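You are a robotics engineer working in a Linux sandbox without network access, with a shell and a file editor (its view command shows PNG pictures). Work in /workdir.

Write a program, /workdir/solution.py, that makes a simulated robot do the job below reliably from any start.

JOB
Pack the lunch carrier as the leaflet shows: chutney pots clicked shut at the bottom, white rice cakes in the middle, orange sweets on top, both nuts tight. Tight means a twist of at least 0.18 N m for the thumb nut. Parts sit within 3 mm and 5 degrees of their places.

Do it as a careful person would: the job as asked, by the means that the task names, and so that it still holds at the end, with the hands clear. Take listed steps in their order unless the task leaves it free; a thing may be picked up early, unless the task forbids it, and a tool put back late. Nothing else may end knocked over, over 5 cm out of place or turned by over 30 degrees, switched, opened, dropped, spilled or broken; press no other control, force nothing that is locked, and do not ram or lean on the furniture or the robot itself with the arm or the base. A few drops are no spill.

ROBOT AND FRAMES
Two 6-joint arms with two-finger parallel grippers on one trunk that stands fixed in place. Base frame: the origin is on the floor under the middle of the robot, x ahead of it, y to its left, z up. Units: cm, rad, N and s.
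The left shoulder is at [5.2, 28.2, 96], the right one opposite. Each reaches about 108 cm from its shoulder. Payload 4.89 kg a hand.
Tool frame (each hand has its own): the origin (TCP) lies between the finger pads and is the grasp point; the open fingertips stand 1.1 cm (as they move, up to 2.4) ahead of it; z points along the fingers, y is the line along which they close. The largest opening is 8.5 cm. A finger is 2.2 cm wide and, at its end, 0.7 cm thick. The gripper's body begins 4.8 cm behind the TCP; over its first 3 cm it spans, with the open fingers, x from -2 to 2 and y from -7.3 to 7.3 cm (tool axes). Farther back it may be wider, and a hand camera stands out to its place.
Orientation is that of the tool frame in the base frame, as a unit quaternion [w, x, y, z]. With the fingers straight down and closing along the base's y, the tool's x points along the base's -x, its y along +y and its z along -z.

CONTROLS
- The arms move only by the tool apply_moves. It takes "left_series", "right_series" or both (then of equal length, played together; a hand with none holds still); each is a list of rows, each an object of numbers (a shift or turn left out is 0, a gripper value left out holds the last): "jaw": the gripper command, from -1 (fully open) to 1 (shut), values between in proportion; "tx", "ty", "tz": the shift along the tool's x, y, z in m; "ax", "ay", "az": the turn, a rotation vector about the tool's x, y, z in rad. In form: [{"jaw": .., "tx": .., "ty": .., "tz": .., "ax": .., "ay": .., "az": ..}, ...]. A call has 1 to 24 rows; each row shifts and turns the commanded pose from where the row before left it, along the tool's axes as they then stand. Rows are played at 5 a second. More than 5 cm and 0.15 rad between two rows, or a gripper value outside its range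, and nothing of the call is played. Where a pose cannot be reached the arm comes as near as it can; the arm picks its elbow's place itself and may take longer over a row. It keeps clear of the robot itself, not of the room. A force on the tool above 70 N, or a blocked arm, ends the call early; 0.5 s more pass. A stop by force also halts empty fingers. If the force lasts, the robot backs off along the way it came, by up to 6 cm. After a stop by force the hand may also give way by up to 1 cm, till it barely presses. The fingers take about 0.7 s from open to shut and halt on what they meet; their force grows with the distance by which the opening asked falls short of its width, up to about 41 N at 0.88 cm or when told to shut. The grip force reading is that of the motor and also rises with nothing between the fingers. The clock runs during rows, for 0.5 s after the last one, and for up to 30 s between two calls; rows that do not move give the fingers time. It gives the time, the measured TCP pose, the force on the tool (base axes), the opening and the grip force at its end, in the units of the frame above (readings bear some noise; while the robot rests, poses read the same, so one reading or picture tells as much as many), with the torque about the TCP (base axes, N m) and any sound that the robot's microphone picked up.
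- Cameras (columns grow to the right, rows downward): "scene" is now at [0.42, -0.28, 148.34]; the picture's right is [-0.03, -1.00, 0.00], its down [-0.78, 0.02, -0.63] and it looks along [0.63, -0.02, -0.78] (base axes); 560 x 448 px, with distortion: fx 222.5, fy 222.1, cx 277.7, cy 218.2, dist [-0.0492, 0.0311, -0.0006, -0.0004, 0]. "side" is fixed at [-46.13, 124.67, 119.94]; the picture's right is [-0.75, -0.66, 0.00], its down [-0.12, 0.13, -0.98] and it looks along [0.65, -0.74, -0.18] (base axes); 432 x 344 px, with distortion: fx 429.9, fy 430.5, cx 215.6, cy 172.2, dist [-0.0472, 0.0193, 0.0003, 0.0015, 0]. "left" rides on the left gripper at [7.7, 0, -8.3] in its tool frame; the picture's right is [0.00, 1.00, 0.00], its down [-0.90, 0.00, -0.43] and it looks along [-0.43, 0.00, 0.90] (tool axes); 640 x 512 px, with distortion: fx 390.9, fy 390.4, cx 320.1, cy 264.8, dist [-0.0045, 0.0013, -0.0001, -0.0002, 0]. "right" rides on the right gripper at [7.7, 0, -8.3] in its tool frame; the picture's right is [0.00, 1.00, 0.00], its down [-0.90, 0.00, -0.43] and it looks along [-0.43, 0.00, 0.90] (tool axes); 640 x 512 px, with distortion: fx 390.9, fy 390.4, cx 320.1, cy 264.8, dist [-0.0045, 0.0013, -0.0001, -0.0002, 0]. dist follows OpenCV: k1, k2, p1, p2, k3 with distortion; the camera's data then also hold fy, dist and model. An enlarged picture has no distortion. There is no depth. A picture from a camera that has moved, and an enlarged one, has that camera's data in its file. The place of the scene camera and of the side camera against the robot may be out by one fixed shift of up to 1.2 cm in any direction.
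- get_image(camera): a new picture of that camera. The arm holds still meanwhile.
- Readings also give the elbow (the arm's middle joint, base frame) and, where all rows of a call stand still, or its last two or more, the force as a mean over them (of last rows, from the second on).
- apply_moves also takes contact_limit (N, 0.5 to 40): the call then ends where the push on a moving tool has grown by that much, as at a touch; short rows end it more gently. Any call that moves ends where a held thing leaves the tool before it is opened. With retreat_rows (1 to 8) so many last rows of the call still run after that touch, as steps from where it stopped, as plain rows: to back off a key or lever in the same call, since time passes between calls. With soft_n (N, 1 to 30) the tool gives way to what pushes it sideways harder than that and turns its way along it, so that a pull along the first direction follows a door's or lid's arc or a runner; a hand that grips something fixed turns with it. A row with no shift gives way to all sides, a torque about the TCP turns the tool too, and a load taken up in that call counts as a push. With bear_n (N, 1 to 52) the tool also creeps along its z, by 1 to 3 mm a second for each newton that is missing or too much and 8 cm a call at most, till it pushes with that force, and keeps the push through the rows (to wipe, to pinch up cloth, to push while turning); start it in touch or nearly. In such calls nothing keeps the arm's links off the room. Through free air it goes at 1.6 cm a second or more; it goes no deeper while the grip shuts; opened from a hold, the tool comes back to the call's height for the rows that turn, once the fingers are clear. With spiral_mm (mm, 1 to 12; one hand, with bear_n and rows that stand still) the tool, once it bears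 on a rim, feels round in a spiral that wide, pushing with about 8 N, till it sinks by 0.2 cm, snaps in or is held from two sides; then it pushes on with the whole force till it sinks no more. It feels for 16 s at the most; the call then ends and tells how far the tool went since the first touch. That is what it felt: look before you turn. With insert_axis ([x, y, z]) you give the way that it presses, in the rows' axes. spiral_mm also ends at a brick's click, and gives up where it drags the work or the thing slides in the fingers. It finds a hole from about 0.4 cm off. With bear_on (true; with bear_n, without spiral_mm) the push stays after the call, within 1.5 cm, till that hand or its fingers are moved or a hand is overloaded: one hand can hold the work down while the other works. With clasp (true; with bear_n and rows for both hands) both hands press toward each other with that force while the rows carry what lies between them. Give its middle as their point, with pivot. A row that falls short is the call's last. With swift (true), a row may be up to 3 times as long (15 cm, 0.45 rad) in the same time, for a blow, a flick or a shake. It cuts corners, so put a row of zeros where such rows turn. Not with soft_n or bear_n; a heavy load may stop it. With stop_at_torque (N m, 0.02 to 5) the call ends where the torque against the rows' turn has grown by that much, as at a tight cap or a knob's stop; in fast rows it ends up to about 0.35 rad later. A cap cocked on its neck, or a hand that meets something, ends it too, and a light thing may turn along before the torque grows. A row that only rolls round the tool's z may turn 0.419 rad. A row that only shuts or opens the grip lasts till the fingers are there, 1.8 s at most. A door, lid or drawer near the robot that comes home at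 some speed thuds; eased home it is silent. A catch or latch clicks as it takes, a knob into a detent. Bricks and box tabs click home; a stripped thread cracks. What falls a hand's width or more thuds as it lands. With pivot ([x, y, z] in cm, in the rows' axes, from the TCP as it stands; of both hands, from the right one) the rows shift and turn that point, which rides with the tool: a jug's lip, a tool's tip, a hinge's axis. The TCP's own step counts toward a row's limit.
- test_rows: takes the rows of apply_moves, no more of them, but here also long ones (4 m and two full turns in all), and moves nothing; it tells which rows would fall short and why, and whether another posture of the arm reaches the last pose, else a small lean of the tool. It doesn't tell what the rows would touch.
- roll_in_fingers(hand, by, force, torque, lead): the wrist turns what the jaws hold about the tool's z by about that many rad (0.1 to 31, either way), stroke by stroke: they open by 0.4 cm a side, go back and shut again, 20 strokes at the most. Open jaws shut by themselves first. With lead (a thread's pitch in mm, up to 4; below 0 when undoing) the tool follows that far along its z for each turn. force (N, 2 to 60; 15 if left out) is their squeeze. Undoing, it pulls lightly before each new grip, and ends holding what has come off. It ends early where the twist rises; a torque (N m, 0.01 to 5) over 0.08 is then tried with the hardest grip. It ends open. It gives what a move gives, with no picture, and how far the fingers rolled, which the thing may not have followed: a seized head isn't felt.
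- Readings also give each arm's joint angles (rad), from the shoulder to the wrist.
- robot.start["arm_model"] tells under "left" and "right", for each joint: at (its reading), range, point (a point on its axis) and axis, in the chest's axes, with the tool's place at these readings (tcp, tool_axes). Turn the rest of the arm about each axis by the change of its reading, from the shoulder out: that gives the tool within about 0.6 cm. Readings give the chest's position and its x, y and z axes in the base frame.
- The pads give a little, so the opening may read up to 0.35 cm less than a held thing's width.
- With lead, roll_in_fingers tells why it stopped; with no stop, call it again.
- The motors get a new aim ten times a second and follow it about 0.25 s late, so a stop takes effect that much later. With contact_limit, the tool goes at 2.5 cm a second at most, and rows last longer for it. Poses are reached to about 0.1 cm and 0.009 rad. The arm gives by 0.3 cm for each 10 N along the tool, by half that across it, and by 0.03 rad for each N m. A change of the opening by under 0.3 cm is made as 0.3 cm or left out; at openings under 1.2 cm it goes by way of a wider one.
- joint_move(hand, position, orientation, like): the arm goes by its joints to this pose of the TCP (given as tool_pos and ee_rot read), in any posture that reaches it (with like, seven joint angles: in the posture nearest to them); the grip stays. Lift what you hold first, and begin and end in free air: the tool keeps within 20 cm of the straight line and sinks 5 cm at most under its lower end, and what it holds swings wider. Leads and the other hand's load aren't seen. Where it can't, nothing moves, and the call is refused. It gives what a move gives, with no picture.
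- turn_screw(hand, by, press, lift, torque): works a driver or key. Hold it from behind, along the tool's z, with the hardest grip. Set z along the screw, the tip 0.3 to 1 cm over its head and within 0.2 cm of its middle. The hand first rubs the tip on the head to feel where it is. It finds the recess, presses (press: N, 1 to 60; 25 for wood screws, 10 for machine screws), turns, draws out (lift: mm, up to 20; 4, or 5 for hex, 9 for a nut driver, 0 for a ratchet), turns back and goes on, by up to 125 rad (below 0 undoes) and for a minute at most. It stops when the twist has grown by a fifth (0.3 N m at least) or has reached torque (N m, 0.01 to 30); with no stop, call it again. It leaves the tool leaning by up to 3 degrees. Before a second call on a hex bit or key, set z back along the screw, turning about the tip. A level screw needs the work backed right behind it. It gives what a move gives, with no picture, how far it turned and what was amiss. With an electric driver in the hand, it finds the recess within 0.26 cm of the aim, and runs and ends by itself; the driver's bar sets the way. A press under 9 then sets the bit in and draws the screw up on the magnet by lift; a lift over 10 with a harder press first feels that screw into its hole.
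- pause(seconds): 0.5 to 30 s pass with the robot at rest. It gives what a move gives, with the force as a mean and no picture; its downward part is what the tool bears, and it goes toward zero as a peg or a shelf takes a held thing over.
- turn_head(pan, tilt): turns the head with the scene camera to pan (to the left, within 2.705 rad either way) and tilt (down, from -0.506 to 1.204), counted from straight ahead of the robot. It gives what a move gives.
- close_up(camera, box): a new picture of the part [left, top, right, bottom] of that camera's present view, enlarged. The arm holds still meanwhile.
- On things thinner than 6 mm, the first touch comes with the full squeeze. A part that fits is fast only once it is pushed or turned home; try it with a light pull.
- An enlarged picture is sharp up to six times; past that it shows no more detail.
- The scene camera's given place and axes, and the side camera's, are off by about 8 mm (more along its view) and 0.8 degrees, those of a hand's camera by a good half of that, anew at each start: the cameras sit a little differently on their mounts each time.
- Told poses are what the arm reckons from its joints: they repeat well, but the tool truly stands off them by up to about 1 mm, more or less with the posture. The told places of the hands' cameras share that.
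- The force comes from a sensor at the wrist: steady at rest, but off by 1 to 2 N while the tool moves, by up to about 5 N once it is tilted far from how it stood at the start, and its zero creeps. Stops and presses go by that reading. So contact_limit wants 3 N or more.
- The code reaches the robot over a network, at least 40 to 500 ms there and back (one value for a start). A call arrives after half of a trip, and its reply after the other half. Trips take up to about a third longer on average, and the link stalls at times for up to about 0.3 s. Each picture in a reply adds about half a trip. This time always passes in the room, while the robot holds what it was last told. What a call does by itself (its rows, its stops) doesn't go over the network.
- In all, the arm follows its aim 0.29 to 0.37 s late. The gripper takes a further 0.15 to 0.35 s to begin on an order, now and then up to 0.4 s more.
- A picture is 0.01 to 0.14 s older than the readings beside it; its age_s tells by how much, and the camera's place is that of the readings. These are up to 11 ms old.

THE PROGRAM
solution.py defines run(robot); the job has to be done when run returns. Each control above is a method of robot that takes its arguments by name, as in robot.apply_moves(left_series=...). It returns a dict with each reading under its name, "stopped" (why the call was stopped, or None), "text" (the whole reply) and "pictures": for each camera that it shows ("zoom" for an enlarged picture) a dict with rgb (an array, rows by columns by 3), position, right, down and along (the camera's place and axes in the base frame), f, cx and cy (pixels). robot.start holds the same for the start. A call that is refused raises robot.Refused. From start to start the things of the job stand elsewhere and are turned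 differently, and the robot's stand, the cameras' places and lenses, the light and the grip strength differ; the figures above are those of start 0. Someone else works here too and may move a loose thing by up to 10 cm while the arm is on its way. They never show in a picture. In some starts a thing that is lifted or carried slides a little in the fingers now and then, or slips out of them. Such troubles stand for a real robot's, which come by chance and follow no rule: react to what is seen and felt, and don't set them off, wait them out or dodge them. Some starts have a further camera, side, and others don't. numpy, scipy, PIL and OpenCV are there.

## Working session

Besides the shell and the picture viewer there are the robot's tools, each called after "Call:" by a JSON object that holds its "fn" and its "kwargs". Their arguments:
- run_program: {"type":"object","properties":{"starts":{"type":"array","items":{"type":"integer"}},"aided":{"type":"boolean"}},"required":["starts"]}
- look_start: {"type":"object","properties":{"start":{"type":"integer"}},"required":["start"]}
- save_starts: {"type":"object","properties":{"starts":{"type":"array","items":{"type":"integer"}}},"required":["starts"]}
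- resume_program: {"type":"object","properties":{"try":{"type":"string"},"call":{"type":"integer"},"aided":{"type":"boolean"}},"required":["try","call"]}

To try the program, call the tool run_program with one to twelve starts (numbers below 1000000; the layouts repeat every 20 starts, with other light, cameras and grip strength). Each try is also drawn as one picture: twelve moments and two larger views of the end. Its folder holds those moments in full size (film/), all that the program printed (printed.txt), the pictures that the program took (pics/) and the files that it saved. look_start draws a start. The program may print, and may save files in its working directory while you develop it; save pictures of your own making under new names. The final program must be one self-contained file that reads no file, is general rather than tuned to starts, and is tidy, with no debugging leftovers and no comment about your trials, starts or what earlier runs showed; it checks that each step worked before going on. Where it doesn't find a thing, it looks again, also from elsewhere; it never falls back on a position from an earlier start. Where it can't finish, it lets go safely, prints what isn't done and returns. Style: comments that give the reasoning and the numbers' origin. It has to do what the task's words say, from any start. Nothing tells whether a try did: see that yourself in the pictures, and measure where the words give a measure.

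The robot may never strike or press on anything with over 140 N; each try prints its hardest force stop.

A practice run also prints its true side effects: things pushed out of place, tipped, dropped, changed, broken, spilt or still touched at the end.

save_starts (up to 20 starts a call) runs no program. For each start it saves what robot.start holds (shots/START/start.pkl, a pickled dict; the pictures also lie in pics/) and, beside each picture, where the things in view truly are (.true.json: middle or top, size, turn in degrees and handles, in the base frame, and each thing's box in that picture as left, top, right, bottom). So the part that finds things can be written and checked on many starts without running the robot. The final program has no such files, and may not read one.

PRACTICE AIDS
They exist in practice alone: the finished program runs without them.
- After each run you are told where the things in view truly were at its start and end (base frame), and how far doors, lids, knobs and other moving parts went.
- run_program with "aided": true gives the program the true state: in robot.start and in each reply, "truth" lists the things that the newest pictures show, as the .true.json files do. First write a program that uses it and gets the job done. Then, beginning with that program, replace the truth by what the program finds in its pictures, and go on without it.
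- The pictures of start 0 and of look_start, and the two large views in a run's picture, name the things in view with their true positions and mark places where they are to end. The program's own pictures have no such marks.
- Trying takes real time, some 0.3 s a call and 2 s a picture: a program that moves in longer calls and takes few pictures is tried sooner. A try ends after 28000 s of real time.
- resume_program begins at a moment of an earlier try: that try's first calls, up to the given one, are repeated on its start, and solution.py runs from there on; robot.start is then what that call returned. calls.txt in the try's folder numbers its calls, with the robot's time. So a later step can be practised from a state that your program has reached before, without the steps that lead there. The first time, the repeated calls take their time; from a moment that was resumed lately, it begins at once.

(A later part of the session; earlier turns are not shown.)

```bash
cd /workdir && cat src/d_arm.py
```

```text
# ---------------------------------------------------------------- one arm

OPEN = 8.5
# Link lengths, from the arm model: TCP to wrist, wrist link, the wrist's sideways offset
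# from the plane of the arm, upper arm and forearm.
TO_WRIST, WRIST_LINK, WRIST_OFFSET, UPPER_ARM, FOREARM = 24.2, 10.0, 13.4, 42.5, 39.2


class Arm:
    """Turns goals in the base frame into rows. Rows count from the commanded pose, not from
    the measured one, so that is kept track of here, as aim."""

    def __init__(self, robot, side):
        self.robot, self.side, self.reply = robot, side, robot.start
        self.base = np.add(robot.start["arm_model"][side]["point"][0], robot.start["chest position"])
        self.aim = self.pose
        self.camera = Camera()
        self.held, self.held_at = None, None    # the part in the fingers and its pose in the tool frame
        self.grip, self.taken_from = None, None     # how and where it was picked up
        self.parked, self.pressing = False, False
        self.heard = ""

    def read(self, name):
        return self.reply[f"{self.side}_{name}"]

    @property
    def pose(self):
        w, x, y, z = self.read("ee_rot")
        return pose(self.read("tool_pos"), Rotation.from_quat([x, y, z, w]).as_rotvec())

    @property
    def width(self):
        return self.read("grip_width")

    @property
    def force(self):
        return np.array(self.read("ft_force"))

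    @property
    def holding(self):
        """Empty fingers read up to 0.2 N, unless they are shut on each other."""
        return self.read("gripper_force") > 0.5 and abs(self.width - self.grip.width) < self.grip.spread

    def bearing(self, T):
        """The direction, seen from above, in which the arm points for these tool poses."""
        x, y, _ = np.moveaxis(T[..., :3, 3] - TO_WRIST * T[..., :3, 2] - self.base, -1, 0)
        return np.arctan2(y, x) + np.sign(self.base[1]) * np.arcsin(np.minimum(WRIST_OFFSET / np.hypot(x, y), 1))

    def posture(self, T, tool_spheres):
        """For many tool poses: the reach that is left (negative if none), the last joint's angle,
        and the spheres of the hand, the wrist and the forearm's outer half."""
        bearing = self.bearing(T)
        ahead = np.column_stack([np.cos(bearing), np.sin(bearing), 0 * bearing])
        left = np.cross((0, 0, 1), ahead)
        link = np.cross(T[:, :3, 2], left)
        link /= np.linalg.norm(link, axis=1, keepdims=True)
        wrist = T[:, :3, 3] - TO_WRIST * T[:, :3, 2]
        knee = wrist - WRIST_LINK * link
        end = knee + np.sign(self.base[1]) * WRIST_OFFSET * left
        out, up = ((end - self.base) * ahead).sum(1), end[:, 2] - self.base[2]
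        stretch = np.hypot(out, up)
        slope = np.arctan2(up, out) - np.arccos(np.clip(
            (stretch ** 2 + FOREARM ** 2 - UPPER_ARM ** 2) / (2 * stretch * FOREARM), -1, 1))
        forearm = np.cos(slope)[:, None] * ahead + np.outer(np.sin(slope), (0, 0, 1))
        roll = np.arctan2((link * T[:, :3, 1]).sum(1), -(link * T[:, :3, 0]).sum(1))
        links = [np.linspace(a, b, 4, axis=1) for a, b in
                 ((wrist + 2 * link, knee), (knee + 0.15 * (knee - end), end), (end, end - 20 * forearm))]
        middles = np.concatenate([tool_spheres[:, :3] @ T[:, :3, :3].transpose(0, 2, 1) + T[:, None, :3, 3], *links], 1)
        # The last joint stops at 3.05 rad.
        spare = np.where((stretch > 30) & (np.abs(roll) < 2.9), UPPER_ARM + FOREARM - stretch, -1)
        return spare, roll, middles, np.r_[tool_spheres[:, 3], np.full(12, 4.6)]

    def bulk(self, tool, tool_spheres):
        """The room that it takes up at this tool pose, as an obstacle for the other arm."""
        _, _, middles, radii = self.posture(tool[None], tool_spheres)
        return Part(Kind("arm", [block(z + r, r, at=(x, y), bottom=z - r) for (x, y, z), r in zip(middles[0], radii)]), pose())

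    def line(self, A, B, step=4.0):
        """Poses from A to B, no further apart than a row may be. The hand turns the way round
        that keeps the last joint off its end stop."""
        ends = []
        for T in (A, B):
            yaw = self.bearing(T) + wrap(heading(T @ FINGERS_DOWN) - self.bearing(T))
            ends.append(np.r_[T[:3, 3], yaw, turn_of(level((0, 0, 0), -yaw) @ T @ FINGERS_DOWN)])
        change = ends[1] - ends[0]
        # The arm stops 0.3 s late and gives 33 N per cm; at 1.2 cm a row downwards, meeting
        # something unforeseen adds at most 60 N to the 70 N at which it stops.
        count = int(max(np.linalg.norm(change[:3]) / step, -change[2] / 1.2, np.linalg.norm(change[3:]) / 0.135)) + 1
        return [level(q[:3], q[3]) @ pose(turn=q[4:]) @ FINGERS_DOWN for q in np.linspace(*ends, count + 1)[1:]]

    def take_reply(self, reply):
        self.reply = reply
        self.heard += str(reply.get("heard", ""))
        if self.held:
            self.held.T = self.pose @ self.held_at
        return reply["stopped"] or ("out of reach" if "out of reach" in reply["text"] else None)

    def play(self, rows, **options):
        return self.take_reply(self.robot.apply_moves(**{f"{self.side}_series": rows}, **options))

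    def move(self, *goals, step=4.0, feel=None):
        """Straight lines through the goals. With feel it ends at a push of that many newtons,
        and tells whether it did; any other stop is trouble."""
        path = [self.aim]
        for goal in goals:
            path += self.line(path[-1], goal, step)
        path.append(path[-1])   # a still row lets the arm catch up before a picture or reading
        rows = [dict(zip(("tx", "ty", "tz", "ax", "ay", "az"), map(float, np.r_[T[:3, 3] / 100, turn_of(T)])))
                for T in (inv(A) @ B for A, B in zip(path, path[1:]))]
        for chunk in (rows[k:k + 24] for k in range(0, len(rows), 24)):
            stopped = self.play(chunk, **({"contact_limit": feel} if feel and len(chunk) > 1 else {}))
            if not stopped:
                continue
            reached = np.argmin([np.abs(T - self.pose).sum() for T in path])
            if "as much as was asked" in stopped:
                # The aim stays on the line, as far along as the tool got.
                way = unit(path[-1][:3, 3] - path[0][:3, 3])
                self.aim = pose(way * ((self.pose - path[reached])[:3, 3] @ way)) @ path[reached]
                return True
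            self.aim = self.pose
            if "left the tool" not in stopped or not self.held:
                raise Trouble(stopped)
            if not self.holding:
                raise Trouble(f"the {self.held.kind.name} has slipped out")
            # Food is held so lightly that it is sometimes told lost while the fingers still have it.
            return self.move(*path[reached + 1:-1], step=step, feel=feel)
        self.aim = path[-1]
        return False

    def settle(self, goal, point=(0, 0, 0)):
        """Brings a point of the tool frame to where goal has it, making up for the millimetre
        by which the arm stops short of its aim."""
        self.move(goal, step=1.0)
        for _ in range(2):
            short = carry(goal, point) - carry(self.pose, point)
            if np.linalg.norm(short[:2]) > 0.035:
                self.move(pose(np.clip(0.8 * short, -0.3, 0.3)) @ self.aim)

    def sink(self, depth, feel, step=0.5):
        return self.move(raised(self.aim, -depth), step=step, feel=feel)

    def twist(self, angle, step=0.4, **limit):
        """Turns the hand about its own axis; tells whether a torque has stopped it."""
        count = int(abs(angle) / step) + 1
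        stopped = self.play([{"az": float(angle / count)}] * count, **limit)
        self.aim = self.pose if stopped else self.aim @ pose(turn=(0, 0, angle))
        if stopped and "torque" not in stopped:
            raise Trouble(stopped)
        return bool(stopped)

    def jaws(self, width, gently=False):
        """The fingers halt where a light thing gives way before them; then the order is repeated.
        At full speed they overshoot into a soft cake, so gently they end on their smallest steps."""
        for _ in range(4):
            steps = [width + more for more in (0.9, 0.6, 0.3) if gently and width + more < self.width - 0.3]
            if not self.play([{"jaw": float(1 - 2 * opening / OPEN)} for opening in (*steps, width)]):
                return
            self.aim = self.pose

    def look(self, scale=1.0):
        fingers = hand_spheres(self.width)
        fingers[:, :3] = carry(self.pose, fingers[:, :3])
        return View(self.robot.get_image(camera=self.side)["pictures"][self.side], self.camera, fingers, scale)
```

```bash
cd /workdir && cat tmp/r.py; echo ------; cat tmp/t7.py; echo -----; cat dev/build.sh; cat dev/both.sh
```

```text
def run(robot):
    import builtins
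    _S['f']=open('log.txt','w'); b=Packer(robot); out=[]; rng=np.random.default_rng(int(robot.start['left_tool_pos'][0]*100))
    for arm in b.arms: arm.move(raised(arm.aim,max(0,106-arm.aim[2,3])),hand_pose((41,1.05*arm.base[1]-3,110),0))
    for arm in b.arms:
        home=arm.aim; arm.move(hand_pose((55,.3*arm.base[1],108),0)); n=0
        while n<260:
            a=rng.uniform(0,7); T=pose((rng.uniform(40,100),rng.uniform(-42,38),rng.uniform(76,95)),np.radians(rng.uniform(35,66))*np.array([np.cos(a),np.sin(a),0]))@hand_pose((0,0,0),rng.uniform(0,2*np.pi))
            P=[arm.aim]+arm.line(arm.aim,T,4)
            if arm.posture(np.array(P),np.zeros((0,4)))[0].min()<1: continue
            P=[P[int(k)] for k in np.linspace(0,len(P)-1,min(len(P),24))]; n+=1
            rows=[dict(zip(("tx","ty","tz","ax","ay","az"),map(float,np.r_[X[:3,3]/100,turn_of(X)]))) for X in (inv(A)@B for A,B in zip(P,P[1:]))]
            try: t=robot.test_rows(**{arm.side+'_series':rows})['text']
            except robot.Refused as e: t='REFUSED '+str(e)
            out.append((arm.side,arm.base,np.array(P),t))
        arm.move(home)
    _pk.dump(out,open('reach.pkl','wb'))
------
import sys; sys.path.insert(0,'dev')
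from t_wide import *
import types
start=pickle.load(open('shots/1/start.pkl','rb'))
print(start['arm_model']['right']['range'])
def bench(run,n):
    c=pickle.load(open(f'runs/{run}/ck.pkl','rb'))[n]; b=Packer(types.SimpleNamespace(start=start)); b.set_table(Part(Kind('table',c['table'][1]),c['table'][0]))
    b.parts=[Part(KN[a],T) for a,T in c['parts']]; b.placed={a:b.parts[i] for a,i in c['placed'].items()}
    for a,(m,t,aim) in zip(b.arms,c['cams']): a.aim=aim
    return b
W=[]
def show(b,arm,goal,w):
    hubs=b.table.T[:3,3]+[(-22,.2*arm.base[1],32),(-18,.65*arm.base[1],32)]
    way=[arm.aim]+plan_path(arm,goal,w,b.obstacles+[b.air(3.5)],hubs); W.append((arm.side,way))
    P=np.array([T for A,B in zip(way,way[1:]) for T in arm.line(A,B,3)]); sp,roll,mid,rad=arm.posture(P,hand_spheres(w)); be=arm.bearing(P)
    d=(np.linalg.norm(mid[:,:-12,None]-mid[:,None,-6:],axis=3)-rad[:-12,None]-4.6).min((1,2))
    for k in range(0,len(P),3):
        z=P[k,:3,2]; print(P[k,:3,3].round(0),'spare %.0f roll %.2f  z: ahead %.2f left %.2f self %.1f'%(sp[k],roll[k],z@[np.cos(be[k]),np.sin(be[k]),0],z@[-np.sin(be[k]),np.cos(be[k]),0],d[k]))
    print()
if __name__=='__main__':
  for n in(736,772):
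    b=bench('062_start101',n); q=b.all(HANDLE)[0]; c,arm,grip,grasp,goal=plan_rescue(b.arms,q,b.free_spots(q),b.obstacles)
    if n==736: show(b,arm,withdrawn(q.T@grasp,5),8.5)
    else: arm.aim=raised(q.T@grasp,2); arm.held,arm.held_at=q,inv(grasp); show(b,arm,raised(goal@grasp,5.5),7.4)
  pickle.dump(W,open('tmp/ways.pkl','wb'))
-----
#!/bin/bash
cd /workdir; cat src/*.py > solution.py
if [ "$1" != final ]; then cat dev/log.py >> solution.py; [ -n "$1" ] && cat "$1" >> solution.py; fi
python3 -c "import solution"
#!/bin/bash
export OMP_NUM_THREADS=1 OPENBLAS_NUM_THREADS=1; cd /workdir
python3 $1 $(seq 0 9) > tmp/a.txt 2>&1 & python3 $1 $(seq 10 19) > tmp/b.txt 2>&1; wait; cat tmp/a.txt tmp/b.txt
```

```bash
cd /workdir && cat src/e_plan.py src/f_job.py
```

```text
# ---------------------------------------------------------------- grasps and clear paths

class Grip:
    """Openings of the jaws: wide on the way down, asked to hold, the part's width (give or take spread),
    and loose to let go inside the carrier. tip is the fingertips' height above the part's underside."""

    def __init__(self, wide, asked, width, loose, tip, y=0.0, yaws=(0.0, np.pi), spread=0.25):
        self.wide, self.asked, self.width, self.spread, self.loose = wide, asked, width, spread, loose
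        self.tip, self.y, self.yaws = tip, y, yaws

    def tool(self, yaw, lean):
        """The tool's pose in the part's frame. A leaning finger (2.2 wide) dips one corner, so
        it is raised by that much and grips nearer to that corner."""
        aside = np.clip(2 * lean, -0.6, 0.6)
        height = self.tip + (1.1 - abs(aside)) * np.sin(abs(lean))
        return hand_pose((0, self.y, height), yaw, lean) @ pose((-aside, 0, -fingertip(self.width)))


class Pinch(Grip):
    """A grip for a fallen part: across the y of any of the places, which are poses in the
    part's frame, with the hand coming from any side. tip is how far the fingers reach past the place."""

    def __init__(self, wide, asked, width, places, tip=0.4, **options):
        super().__init__(wide, asked, width, wide, tip, **options)
        self.places = np.array(places)

    def tools(self):
        turns = [pose(turn=(0, lean, 0)) @ pose((aside, 0, self.tip - fingertip(self.width)))
                 for lean in ROUND for aside in (-0.6, 0, 0.6)]
        return (self.places[:, None] @ np.array(turns)).reshape(-1, 4, 4)


def all_round(*heights, y=0.0):
    return [level((0, 0, z), yaw) @ pose((0, y, 0)) for z in heights for yaw in ROUND]


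def either_way(*points, yaw=0.0):
    return [level(point, yaw + turn) for point in points for turn in (0, np.pi)]


ROUND = np.radians(np.arange(0, 360, 10))
GRIPS = {
    TIN: Grip(2.5, 0.0, 0.43, 1.6, 2.1, y=6.05),        # by the wall, half way between the eyelets
    LID: Grip(3.5, 0.0, 1.55, 3.0, 1.25, yaws=ROUND),   # by the knob
    HANDLE: Grip(3.0, 0.0, 1.3, 2.6, 3.3),              # by the bar
    POT: Grip(5.4, 3.7, 4.0, 4.7, 1.0, yaws=[0]),
    CAP: Grip(5.8, 4.3, 4.6, 5.3, 0.3, yaws=[0]),
    NUT: Grip(4.0, 2.0, 2.6, 3.4, 0.9, yaws=[0]),
    # Food dents from 7 N on: these openings press it with about 2 N.
    CAKE: Grip(6.0, 4.3, 4.35, 5.4, 0.55, yaws=[0]),
    SWEET: Grip(5.2, 4.03, 4.15, 4.8, 0.7, yaws=[0]),
}
PINCHES = {
    TIN: [Pinch(2.2, 0.0, 0.43, [T @ turn for T in all_round(2.7, y=6.05) for turn in either_way((0, 0, 0))]),
          Pinch(3.4, 0.0, 2.0, either_way(*[(x, 0, 3.6) for x in RODS]))],                  # by an eyelet
    LID: [Pinch(3.0, 0.0, 1.55, all_round(1.7, 2.0)), Pinch(3.4, 0.0, 2.0, either_way(*[(x, 0, 0.6) for x in RODS]))],
    # End to end, the fingers stop at 7.4 on the handle's posts, or at 8.2 on the ends of its bar.
    HANDLE: [*[Pinch(OPEN, 0.0, 7.8, either_way((0, 0, 3.0), yaw=np.pi / 2), tip, spread=0.6) for tip in (0.3, 0.8)],
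             Pinch(2.6, 0.0, 1.3, [pose((0, 0, 4.45), (roll, 0, 0)) for roll in ROUND])],
    POT: [Pinch(4.8, 3.7, 4.0, all_round(0.9, 1.8))],
    CAP: [Pinch(5.4, 4.3, 4.6, all_round(0.45, 0.75))],
    # A nut that has rolled against something is taken end to end, off its axis.
    NUT: [Pinch(3.6, 2.0, 2.6, all_round(1.0, 1.4)),
          Pinch(2.7, 1.3, 1.9, [T @ pose(turn=(roll, 0, 0)) for T in all_round(0.95, y=0.6)[::6] for roll in ROUND[9::18]])],
    # So light a grip holds only where the food is widest.
    CAKE: [Pinch(5.5, 4.3, 4.35, all_round(1.35), tip) for tip in (0.5, 0.9)],
    SWEET: [Pinch(5.0, 4.03, 4.15, all_round(1.2), tip) for tip in (0.4, 0.7)],
}


def alike(kind, T):
    """The poses in which a part of this kind looks the same as at T."""
    return [T @ level((0, 0, 0), yaw) for yaw in (np.arange(0, 6, kind.period) if kind.period else ROUND)]


def withdrawn(tools, distance):
    """Tool poses moved as nearly upwards as can be without moving along the line of closing."""
    moved, closing = np.array(tools), tools[..., :3, 1]
    moved[..., :3, 3] += distance * unit((0, 0, 1) - closing * closing[..., 2:])
    return moved


def gaps(middles, radii, obstacles, within=3.0):
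    """For each obstacle and each set of spheres, the room between them, counted up to within."""
    room = np.full((len(obstacles), *middles.shape[:2]), within)
    for gap, obstacle in zip(room, obstacles):
        off = np.abs(middles - obstacle.T[:3, 3]) - radii[:, None] - within
        near = (np.maximum(off[..., 0], off[..., 1]) < obstacle.kind.radius) & (off[..., 2] < obstacle.kind.height)
        gap[near] = obstacle.distance(middles[near]) - np.broadcast_to(radii, near.shape)[near]
    return np.minimum(room.min(2), within)


def awkwardness(arm, poses, width, obstacles, margin=0.1):
    """A cost for each tool pose that grows as things come close; infinite if it cannot be taken."""
    spare, roll, middles, radii = arm.posture(poses, hand_spheres(width))
    cost, within = np.full(len(poses), np.inf), spare > 1
    room = gaps(middles[within], radii, obstacles)
    cost[within] = np.where(room > margin, 0.5 / np.maximum(room, margin) - 0.5 / 3, np.inf).sum(0)
    return cost + 0.03 * roll ** 2 + 0.2 * np.maximum(5 - spare, 0)


def plan_transfer(arms, part, goals, obstacles, leans):
    """The least awkward way to take the part to one of the goals: (cost, arm, the part's pose,
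    the tool's pose in the part's frame, goal). Nothing on the table overhangs, so a hand that
    has room at a grasp also has room straight above it."""
    grip, starts = GRIPS[part.kind], alike(part.kind, part.T)
    others = [other for other in obstacles if other is not part]
    best = (np.inf, None, None, None, None)
    for lean, arm in itertools.product(sorted(leans, key=abs), arms):
        price = 4 * abs(lean)
        if price > best[0] or not goals:
            break
        grasps = np.array([grip.tool(yaw, lean) for yaw in grip.yaws])
        costs = []
        for places, width, rise in ((starts, grip.wide, 6), (goals, grip.loose, 17 if part.kind is TIN else 8)):
            poses = (np.array(places)[:, None] @ grasps).reshape(-1, 4, 4)
            cost = awkwardness(arm, poses, width, others)
            cost[arm.posture(raised(poses, rise), np.zeros((0, 4)))[0] < 1] = np.inf
            costs.append(cost.reshape(len(places), len(grasps)))
        total = price + costs[0].min(0) + costs[1].min(0)
        k = total.argmin()
        if total[k] < best[0]:
            best = (total[k], arm, starts[costs[0][:, k].argmin()], grasps[k], goals[costs[1][:, k].argmin()])
    return best


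def plan_rescue(arms, part, spots, obstacles):
    """The way to lift a fallen part and set it on one of the spots as nearly upright as the hand
    can: (cost, arm, grip, the tool's pose in the part's frame, goal). The hand leans by up to
    65 degrees each way, so a part that is upside down is let go on its edge, to fall upright."""
    starts, steepest = [], np.radians(65)
    whim = RANDOM.normal(0, 0.5, 3)     # favours another side each time, so that a grasp that fails is not repeated
    others = [other for other in obstacles if other is not part]
    for arm, grip in itertools.product(arms, PINCHES[part.kind]):
        grasps = grip.tools()
        tools = part.T @ grasps
        usable = (-tools[:, 2, 2] > np.cos(steepest)) & (np.abs(tools[:, 2, 1]) < 0.6)
        grasps, tools = grasps[usable], tools[usable]
        cost = sum(awkwardness(arm, withdrawn(tools, up), grip.wide, obstacles, 0.03) for up in (0, 1.5, 3, 5)) / 8
        cost[np.isinf(awkwardness(arm, tools, grip.width, others, 0.03))] = np.inf
        slant = np.arccos(np.clip(-grasps[:, 2, 2], -1, 1))     # of the hand, were the part upright
        cost += 2 * (2 + tools[:, 2, 2] - grip.tip) + tools[:, :3, 2] @ whim
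        cost += slant ** 2 + 20 * np.maximum(slant - steepest, 0)
        starts += [(cost[k], arm, grip, grasps[k], slant[k]) for k in np.argsort(cost)[:12] if np.isfinite(cost[k])]
    best = (np.inf, None, None, None, None)
    for (cost, arm, grip, grasp, slant), lean in itertools.product(starts, np.radians((65, 55, 40, 20, 0))):
        left_over = max(slant - lean, 0)
        cost += 20 * (left_over - max(slant - steepest, 0))
        if cost < best[0] and spots:
            tipped = pose(turn=left_over * unit(np.cross(grasp[:3, 2], (0, 0, -1))))
            tipped = raised(tipped, -lowest_point(part.kind, tipped[2, :3]))
            goals = np.array([level(spot[:3, 3], yaw) @ tipped for spot in spots for yaw in ROUND[::2]])
            total = cost + awkwardness(arm, goals @ grasp, grip.wide, others) / 2
            total += awkwardness(arm, raised(goals @ grasp, 6), grip.wide, others) / 2
            bulk = part.kind.bulk @ goals[:, :3, :3].transpose(0, 2, 1) + goals[:, None, :3, 3] + (0, 0, 0.8)
            total[gaps(bulk, np.zeros(bulk.shape[1]), others).min(0) < 0.5] = np.inf
            if total.min() < best[0]:
                best = (total.min(), arm, grip, grasp, goals[total.argmin()])
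    return best


def plan_hold(helper, point, arm, tool, obstacles):
    """The pose at which the lower corner of the helper's shut fingertips rests on point, leaning away
    from the other arm's hand, which turns at tool: (cost, pose)."""
    hand = hand_spheres(GRIPS[NUT].wide)
    swept = Kind("turning hand", [block(r - z, np.hypot(x, y) + r, bottom=-r - z) for x, y, z, r in hand])
    others = [other for other in obstacles if other.kind not in (HANDLE, NUT, FRAME)]
    others += [Part(swept, level(tool[:3, 3])), arm.bulk(tool, hand[:0])]
    x, y, _ = tool[:3, 3] - point
    poses = np.array([hand_pose(point, np.arctan2(y, x) + yaw, lean) @ pose((-1.1, 0, -fingertip(0)), (0, 0, roll))
                      for yaw in np.radians((-30, -15, 0, 15, 30)) for lean in np.radians((20, 35, 45, 55))
                      for roll in (0, np.pi)])
    cost = awkwardness(helper, poses, 0, others, margin=1.0) + awkwardness(helper, raised(poses, 3), 0, obstacles)
    return cost.min(), poses[cost.argmin()]


def plan_path(arm, goal, width, obstacles, hubs):
    """Waypoints for the shortest way up, across and down that keeps clear; where there is none,
    the hand goes by way of one of the hubs, places in free air where it can turn."""
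    spheres = hand_spheres(width)
    if arm.held:
        spheres = np.vstack([spheres, np.insert(carry(arm.held_at, arm.held.kind.bulk), 3, 0.55, axis=1)])
    obstacles = [other for other in obstacles if other is not arm.held]

    def clear(poses, margin):
        spare, _, middles, radii = arm.posture(np.array(poses), spheres)
        return (spare > min(margin, 0.4)) & (gaps(middles, radii, obstacles, abs(margin)).min(0) >= margin)

    # Where a stop has left the hand nearer to something than planned, it may leave as near.
    for margin, detour in itertools.product((1.5, 0.7, 0.25, -0.5), ((), *hubs[:, None])):
        ends = [[raised(T, up) for up in (0, 2, 4, 6, 9, 12, 16, 20, 25)] for T in (arm.aim, goal)]
        ends = [list(itertools.compress(poses, clear(poses, margin))) for poses in ends]
        for up, over in sorted(itertools.product(*ends), key=lambda pair: pair[0][2, 3] + pair[1][2, 3]):
            way = [up, *(pose(hub - T[:3, 3]) @ T for hub in detour for T in (up, over)), over]
            if clear([T for A, B in zip(way, way[1:]) for T in arm.line(A, B, max(margin, 0.7))], margin).all():
                return way + [goal]
    raise Trouble(f"no clear way for the {arm.side} arm")


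# ---------------------------------------------------------------- the workplace

FLAT = np.array([0.3, 0.3, 0, 0, 0, 0.05])      # how far a standing thing may be from where it is thought
SEEN = 0.5                                      # agreement above which a thing counts as seen

# The leaflet's steps: what goes on, onto the part of which step (0 is the frame), and where on it.
STEPS = dict(enumerate([
    (TIN, 0, (0, 0, 0.6)), (POT, 1, (0, WELL_Y, FLOOR)), (POT, 1, (0, -WELL_Y, FLOOR)),
    (CAP, 2, (0, 0, 1.9)), (CAP, 3, (0, 0, 1.9)),
    (TIN, 0, (0, 0, 4.7)), (CAKE, 6, (0, WELL_Y, FLOOR)), (CAKE, 6, (0, -WELL_Y, FLOOR)),
    (TIN, 0, (0, 0, 8.8)), (SWEET, 9, (0, WELL_Y, FLOOR)), (SWEET, 9, (0, -WELL_Y, FLOOR)),
    (LID, 0, (0, 0, 12.8)), (HANDLE, 0, (0, 0, 13.6)), (NUT, 0, (ROD_X, 0, 14.6)), (NUT, 0, (-ROD_X, 0, 14.6))], 1))


def flat(kind):
    return FLAT * ((6, 1, 1, 1, 1, 0.4) if kind is LEAFLET else (1, 1, 1, 1, 1, kind.period > 0))


def viewpoint(target, yaw, lean, distance):
    """The tool pose at which the hand's camera has the target in its middle."""
    return hand_pose(target, yaw, lean) @ pose(-np.array([7.7, 0, -8.3]) - distance * np.array([-0.43, 0, 0.9]))


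class Bench:
    """What stands where, and the two arms that move among it."""

    def __init__(self, robot):
        self.robot = robot
        self.arms = [Arm(robot, "left"), Arm(robot, "right")]
        self.table, self.walls = None, []
        self.parts = []     # all that has been found
        self.placed = {}    # those that make up the carrier so far, by their step
        self.last_seen = None
        self.busy = None    # the arm that was sent somewhere last

    def all(self, kind):
        return [part for part in self.parts if part.kind is kind]

    @property
    def loose(self):
        return [part for part in self.parts if part.kind in GRIPS and part not in self.placed.values()]

    @property
    def covers(self):
        """Tins or the lid that lie on the carrier instead of sitting on its rods."""
        return [part for part in self.loose if part.kind in (TIN, LID) and apart(part.T, self.placed[0].T) < ROD_X]

    @property
    def missing(self):
        return [kind for kind in KINDS if len(self.all(kind)) < kind.count]

    @property
    def tier(self):
        """The step of the uppermost part that is threaded on both rods, or that of the frame."""
        return max(step for step, part in self.placed.items() if part.kind.period)

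    @property
    def next_step(self):
        return min(set(STEPS) - set(self.placed), default=None)

    @property
    def obstacles(self):
        return [self.table, *self.walls, *self.parts]

    def air(self, height):
        """The space just over the table, as a thing to keep out of."""
        return Part(Kind("air", [block(height, half=self.table.kind.blocks[0][2:4])]), self.table.T)

    def set_table(self, table):
        """The table stands in a corner. Behind its far left edge is a wall, from which a light switch
        stands out; behind its far right edge is a counter with a kettle on it. The arms stand on a
        shelf, 16 cm under their shoulders."""
        shelf = Kind("shelf", [block(0, half=(14, 60), at=(7, 0), bottom=-8)])
        self.table, self.walls = table, [Part(shelf, raised(level(self.robot.start["chest position"]), -16))]
        half = np.array(table.kind.blocks[0][2:4])
        for outward in np.diag(-np.sign(inv(table.T)[:2, 3])):
            steps = [(-2.5, 200)] if table.T[1, :2] @ outward > 0 else [(0.5, 19), (5, 200)]
            slabs = [block(top, half=100 - 80 * np.abs(outward), at=outward * (half + 20 + gap)) for gap, top in steps]
            self.walls.append(Part(Kind("wall", slabs), table.T))

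    # ---- moving about

    def other(self, arm):
        return self.arms[arm is self.arms[0]]

    def travel(self, arm, goal, height=3.5):
        """Takes the hand to goal, crossing no lower than height, above the low things on the table."""
        other, hubs = self.other(arm), self.table.T[:3, 3] + [(-22, 0.2 * arm.base[1], 32), (-18, 0.65 * arm.base[1], 32)]
        obstacles = self.obstacles + [self.air(height)]
        if not other.parked:
            obstacles.append(other.bulk(other.aim, hand_spheres(other.width)))
        way = plan_path(arm, goal, arm.width, obstacles, hubs)
        self.busy, arm.parked = arm, False
        arm.move(*way, step=3.0 if arm.held else 4.5)
        if np.linalg.norm((arm.aim - arm.pose)[:3, 3]) > 0.25:      # stops shift the commanded pose of both arms
            arm.aim = arm.pose

    def go(self, arm, goal, height=3.5):
        """Like travel, but the other arm makes room first, unless it is holding something down."""
        if not self.other(arm).pressing:
            self.park(self.other(arm))
        self.travel(arm, goal, height)

    def rest(self, arm):
        return hand_pose(self.table.T[:3, 3] + (-38, 1.05 * arm.base[1], 36), 0)

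    def park(self, arm):
        if not arm.parked:
            self.travel(arm, self.rest(arm))
            arm.parked = True

    def view(self, arm, target, distance, yaw, lean, height=3.5):
        """A picture of target from the clear pose nearest to this yaw and lean, or None."""
        choices = np.array(list(itertools.product(np.radians(np.arange(-180, 180, 15)), np.radians((-25, -12, 0, 12, 25)))))
        poses = np.array([viewpoint(target, *choice, distance) for choice in choices])
        cost = awkwardness(arm, poses, OPEN, self.obstacles + [self.air(height)], margin=2.0)
        cost += wrap(choices[:, 0] - yaw) ** 2 + 10 * (choices[:, 1] - lean) ** 2
        if np.isinf(cost.min()):
            return None
        self.go(arm, poses[cost.argmin()], height)
        if arm.width < OPEN - 0.3:
            arm.jaws(OPEN)
        return arm.look()

    # ---- finding things

    def overview(self, arm, yaw):
        """Pictures of the table's middle and of its quarters on this arm's side, from above
        everything that stands on it."""
        half = np.array(self.table.kind.blocks[0][2:4])
        targets = [carry(self.table.T, (*(half * share), 0)) for share in
                   ((0, 0), (0.5, 0.5), (0.5, -0.5), (-0.5, -0.5), (-0.5, 0.5))]
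        views = [self.view(arm, target, 47, yaw, -0.3, LEAFLET.height - 2) for target in sorted(targets, key=lambda p: -p[0])
                 if (target - self.table.T[:3, 3])[1] * np.sign(arm.base[1]) > -10]
        if not any(views):
            raise Trouble(f"the {arm.side} hand does not get over the table")
        return [view for view in views if view]

    def calibrate(self, arm, yaw):
        """Finds how the hand's camera truly sits, and the table's height, from the tins seen from
        all round. Threading the rods needs about a millimetre; the told mount is out by up to ten."""
        arm.camera = Camera()
        views = self.overview(arm, yaw)
        arm.camera.table_tint = learn_table_tint(views, self.table)
        tins = [Part(TIN, T) for _, T in propose(TIN, views, self.table, TIN.count)]
        freedom = (1, 1, 2, 0, 0, 0.2)
        adjust(tins, views, freedom, (12, 9, 6, 4, 3, 2), cameras=[arm.camera])
        tins = [tin for tin in tins if agreement(tin, views) > SEEN]
        if not tins:
            raise Trouble("no tin in sight")
        nearest = min(tins, key=lambda tin: tin.T[0, 3])
        ahead = arm.bearing(nearest.T)
        for turn, lean in ((-2.1, 0), (-1.0, 0.2), (0, -0.44), (1.0, 0), (2.1, 0)):
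            views.append(self.view(arm, carry(nearest.T, (0, 0, 4)), 29, ahead + turn, lean, ROD_TOP + 1))
        views = [view for view in views if view]
        for reaches in ((12, 9, 6, 4), (3, 2, 1.5, 1.5)):
            adjust(tins, views, freedom, reaches, cameras=[arm.camera])
            for view in views:
                view.mask_fingers()
        if agreement(nearest, views) < 0.65:
            raise Trouble(f"the pictures of the {arm.side} camera do not agree")
        return views, np.mean([tin.T[2, 3] for tin in tins])

    def prepare(self, yaw):
        """Finds the table and all that is on it; another yaw gives other points of view."""
        self.robot.turn_head(pan=yaw / 3, tilt=0.9)
        # The usual 75 cm of a table serve until its height has been measured.
        self.set_table(find_table([View(self.robot.get_image(camera="scene")["pictures"]["scene"], Camera())], 75.0))
        self.parts, self.busy = [], None
        for arm in self.arms:
            arm.move(raised(arm.aim, max(0, self.rest(arm)[2, 3] - 4 - arm.aim[2, 3])), self.rest(arm))
            arm.parked = True
        (left, left_z), (right, right_z) = (self.calibrate(arm, yaw) for arm in self.arms)
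        self.set_table(find_table(left + right, (left_z + right_z) / 2))
        self.take_stock(left + right)
        self.last_seen = self.table.T[:3, 3]
        if self.missing:
            raise Trouble(f"a {self.missing[0].name} is not in sight")

    def stand(self, kind, T):
        """The pose T, at the height of what lies under it: the tray's floor or the table."""
        on_tray = kind in GRIPS and any(tray.beside(T[:3, 3]) < 0 for tray in self.all(TRAY))
        return level((*T[:2, 3], self.table.T[2, 3] + FLOOR * on_tray), heading(T))

    def take_stock(self, views):
        """Finds the carrier and then all loose things afresh."""
        if self.placed:
            self.find_carrier(views)
        self.parts = list(self.placed.values())
        for kind in self.missing:
            rated = []
            for score, T in propose(kind, views, self.table, kind.count + 3):
                part = Part(kind, self.stand(kind, T))
                rated.append((locate(part, views, flat(kind), self.parts), score, part))
            for agreed, score, part in sorted(rated, key=lambda r: -r[0] - r[1]):
                taken = in_leaflet(kind, part.middle, self.parts) or any(
                    apart(part.T, other.T) < min(kind.radius, other.kind.radius) / 2
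                    for other in self.parts if other.kind not in (TRAY, LEAFLET))
                if agreed > SEEN and agreed + score > 1 and not taken and kind in self.missing:
                    self.parts.append(part)
        if not self.placed:
            if not self.all(FRAME):
                raise Trouble("the frame is not in sight")
            # The far rod is counted first: fewer grasps reach it, so it gets the choice of both nuts.
            frame = self.placed[0] = self.all(FRAME)[0]
            frame.T = level(frame.T[:3, 3], wrap(heading(frame.T), np.pi))

    def find_carrier(self, views):
        """Finds it by its uppermost disc, which may be one that has just slid down the rods. Its height
        tells that disc from a loose one, or else the rods do. If something covers it, it is left as it was."""
        frame = self.placed[0]
        top = [part for _, part in sorted(self.placed.items()) if part.kind in (FRAME, TIN, LID)][-1]
        discs = [top] + [Part(kind, frame.T @ level(offset))
                         for step, (kind, _, offset) in STEPS.items() if step == self.next_step and kind in (TIN, LID)]
        rated = [(SEEN, np.eye(4))]
        for disc in discs:
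            height = disc.T[2, 3] - self.table.T[2, 3]
            for _, T in [(0, disc.T)] + propose(disc.kind, views, Part(self.table.kind, raised(self.table.T, height)), 5):
                # A moved carrier is taken to have turned by less than a quarter turn.
                found = Part(disc.kind, level(T[:3, 3], heading(disc.T) + wrap(heading(T) - heading(disc.T), np.pi)))
                rest = [Part(part.kind, found.T @ inv(disc.T) @ part.T) for part in self.placed.values() if part is not disc]
                agreed = locate(found, views, FLAT, rest)
                shift = found.T @ inv(disc.T)
                if height < 3:
                    agreed = min(agreed, locate(Part(FRAME, shift @ frame.T, BARE_RODS), views, FLAT / 4, [found]))
                if disc is not top and agreed > SEEN:
                    # A new disc may merely lie on the carrier, beside the rods; then the old top shows under it.
                    under = Part(top.kind, top.T)
                    if locate(under, views, FLAT, [found]) > SEEN and apart(under.T, found.T) > 0.6:
                        shift = under.T @ inv(top.T)
                rated.append((agreed, shift))
        self.shift_carrier(max(rated, key=first)[1])

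    def shift_carrier(self, shift):
        for part in self.placed.values():
            part.T = shift @ part.T

    def see(self, part, view, freedom):
        """Whether a close picture shows the part near its supposed pose; if so, that is brought up
        to date. One picture tells little about depth: that is left free for the fit, since a wide part's size
        shows the millimetre by which the camera is out, but it is not believed. A nut in the hand's shadow shows
        only half of its edges, and so does the handle under the nuts. An open pot has the outline of its lid
        and a well that of a sweet, but not the colour."""
        supposed, kind = part.T, part.kind
        depth = unit(part.middle - view.T[:3, 3]) if freedom[2] else np.array([0, 0, 1])
        agreed = locate(part, [view], np.add(freedom, (0, 0, 0.1 * (kind in (TIN, LID)), 0, 0, 0)), self.parts)
        part.T = pose(depth * (depth @ (supposed - part.T)[:3, 3])) @ part.T
        if agreed > (0.4 if kind in (NUT, HANDLE) else 0.6) and (kind not in (CAP, SWEET) or colour_share(part, view) > 0.2):
            return True
        part.T = supposed
        return False

    def follow_carrier(self, view, freedom):
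        """Brings the pose of the whole carrier up to date by a close picture of its top part."""
        top = self.placed[self.tier]
        supposed = top.T
        seen = self.see(top, view, freedom)
        shift, top.T = top.T @ inv(supposed), supposed
        self.shift_carrier(shift)
        return seen

    def find_rods(self, view):
        """The eyelets have a millimetre of play on the rods, so these are measured by themselves, starting
        from the eyelets' middles. Tells whether they show clearly."""
        frame, top = self.placed[0], self.placed[self.tier].T
        frame.T = level((*top[:2, 3], frame.T[2, 3]), heading(frame.T) + wrap(heading(top) - heading(frame.T), np.pi))
        ends = Part(FRAME, frame.T, ROD_ENDS)
        agreed = locate(ends, [view], FLAT / 3, [part for part in self.parts if part is not frame])
        if agreed > 0.35:
            frame.T = ends.T
        return agreed > 0.6

    def close_views(self, part):
        """Pictures of a part from above and from around it, by the arm that is nearer."""
        arm = min(self.arms, key=lambda arm: np.linalg.norm(arm.base - part.middle))
        views = [self.view(arm, part.middle, 19 + 1.5 * part.kind.radius, arm.bearing(part.T) + yaw, lean)
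                 for yaw, lean in ((-2.0, 0.2), (-0.6, 0.44), (0.4, -0.44), (1.7, 0.3))]
        return [view for view in views if view]

    def examine(self, part):
        """Finds out how a part really lies that may have fallen; tells whether it is there at all."""
        kind, views = part.kind, self.close_views(part)
        self.parts.remove(part)
        if not views:
            return False
        rating, part = Search(kind, views, self.parts, self.table).find(part.middle, 0.7 + 0.25 * kind.radius)
        if rating < 0.2:    # what mirror images and shadows can reach
            return False
        if tilt(part.T) * kind.radius < 0.25:
            upright = level(part.middle - (0, 0, kind.height / 2), heading(part.T))
            standing = self.stand(kind, upright)
            part = Part(kind, standing if upright[2, 3] - standing[2, 3] < 0.25 else upright)
        self.parts.append(part)
        return True

    def seek(self, kind, views):
        """Looks for a lost part right under where it was last seen, and then wherever it may have rolled.
        That leaves out the leaflet, whose drawings offer edges for any outline."""
        for spread in (3, 12):
            self.parts.append(Search(kind, views, self.parts, self.table).find(self.last_seen, spread)[1])
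            if self.examine(self.parts[-1]):
                return
            for view, leaflet in itertools.product(views, self.all(LEAFLET)):
                view.mask(carry(leaflet.T, leaflet.look.lines[0]))
```

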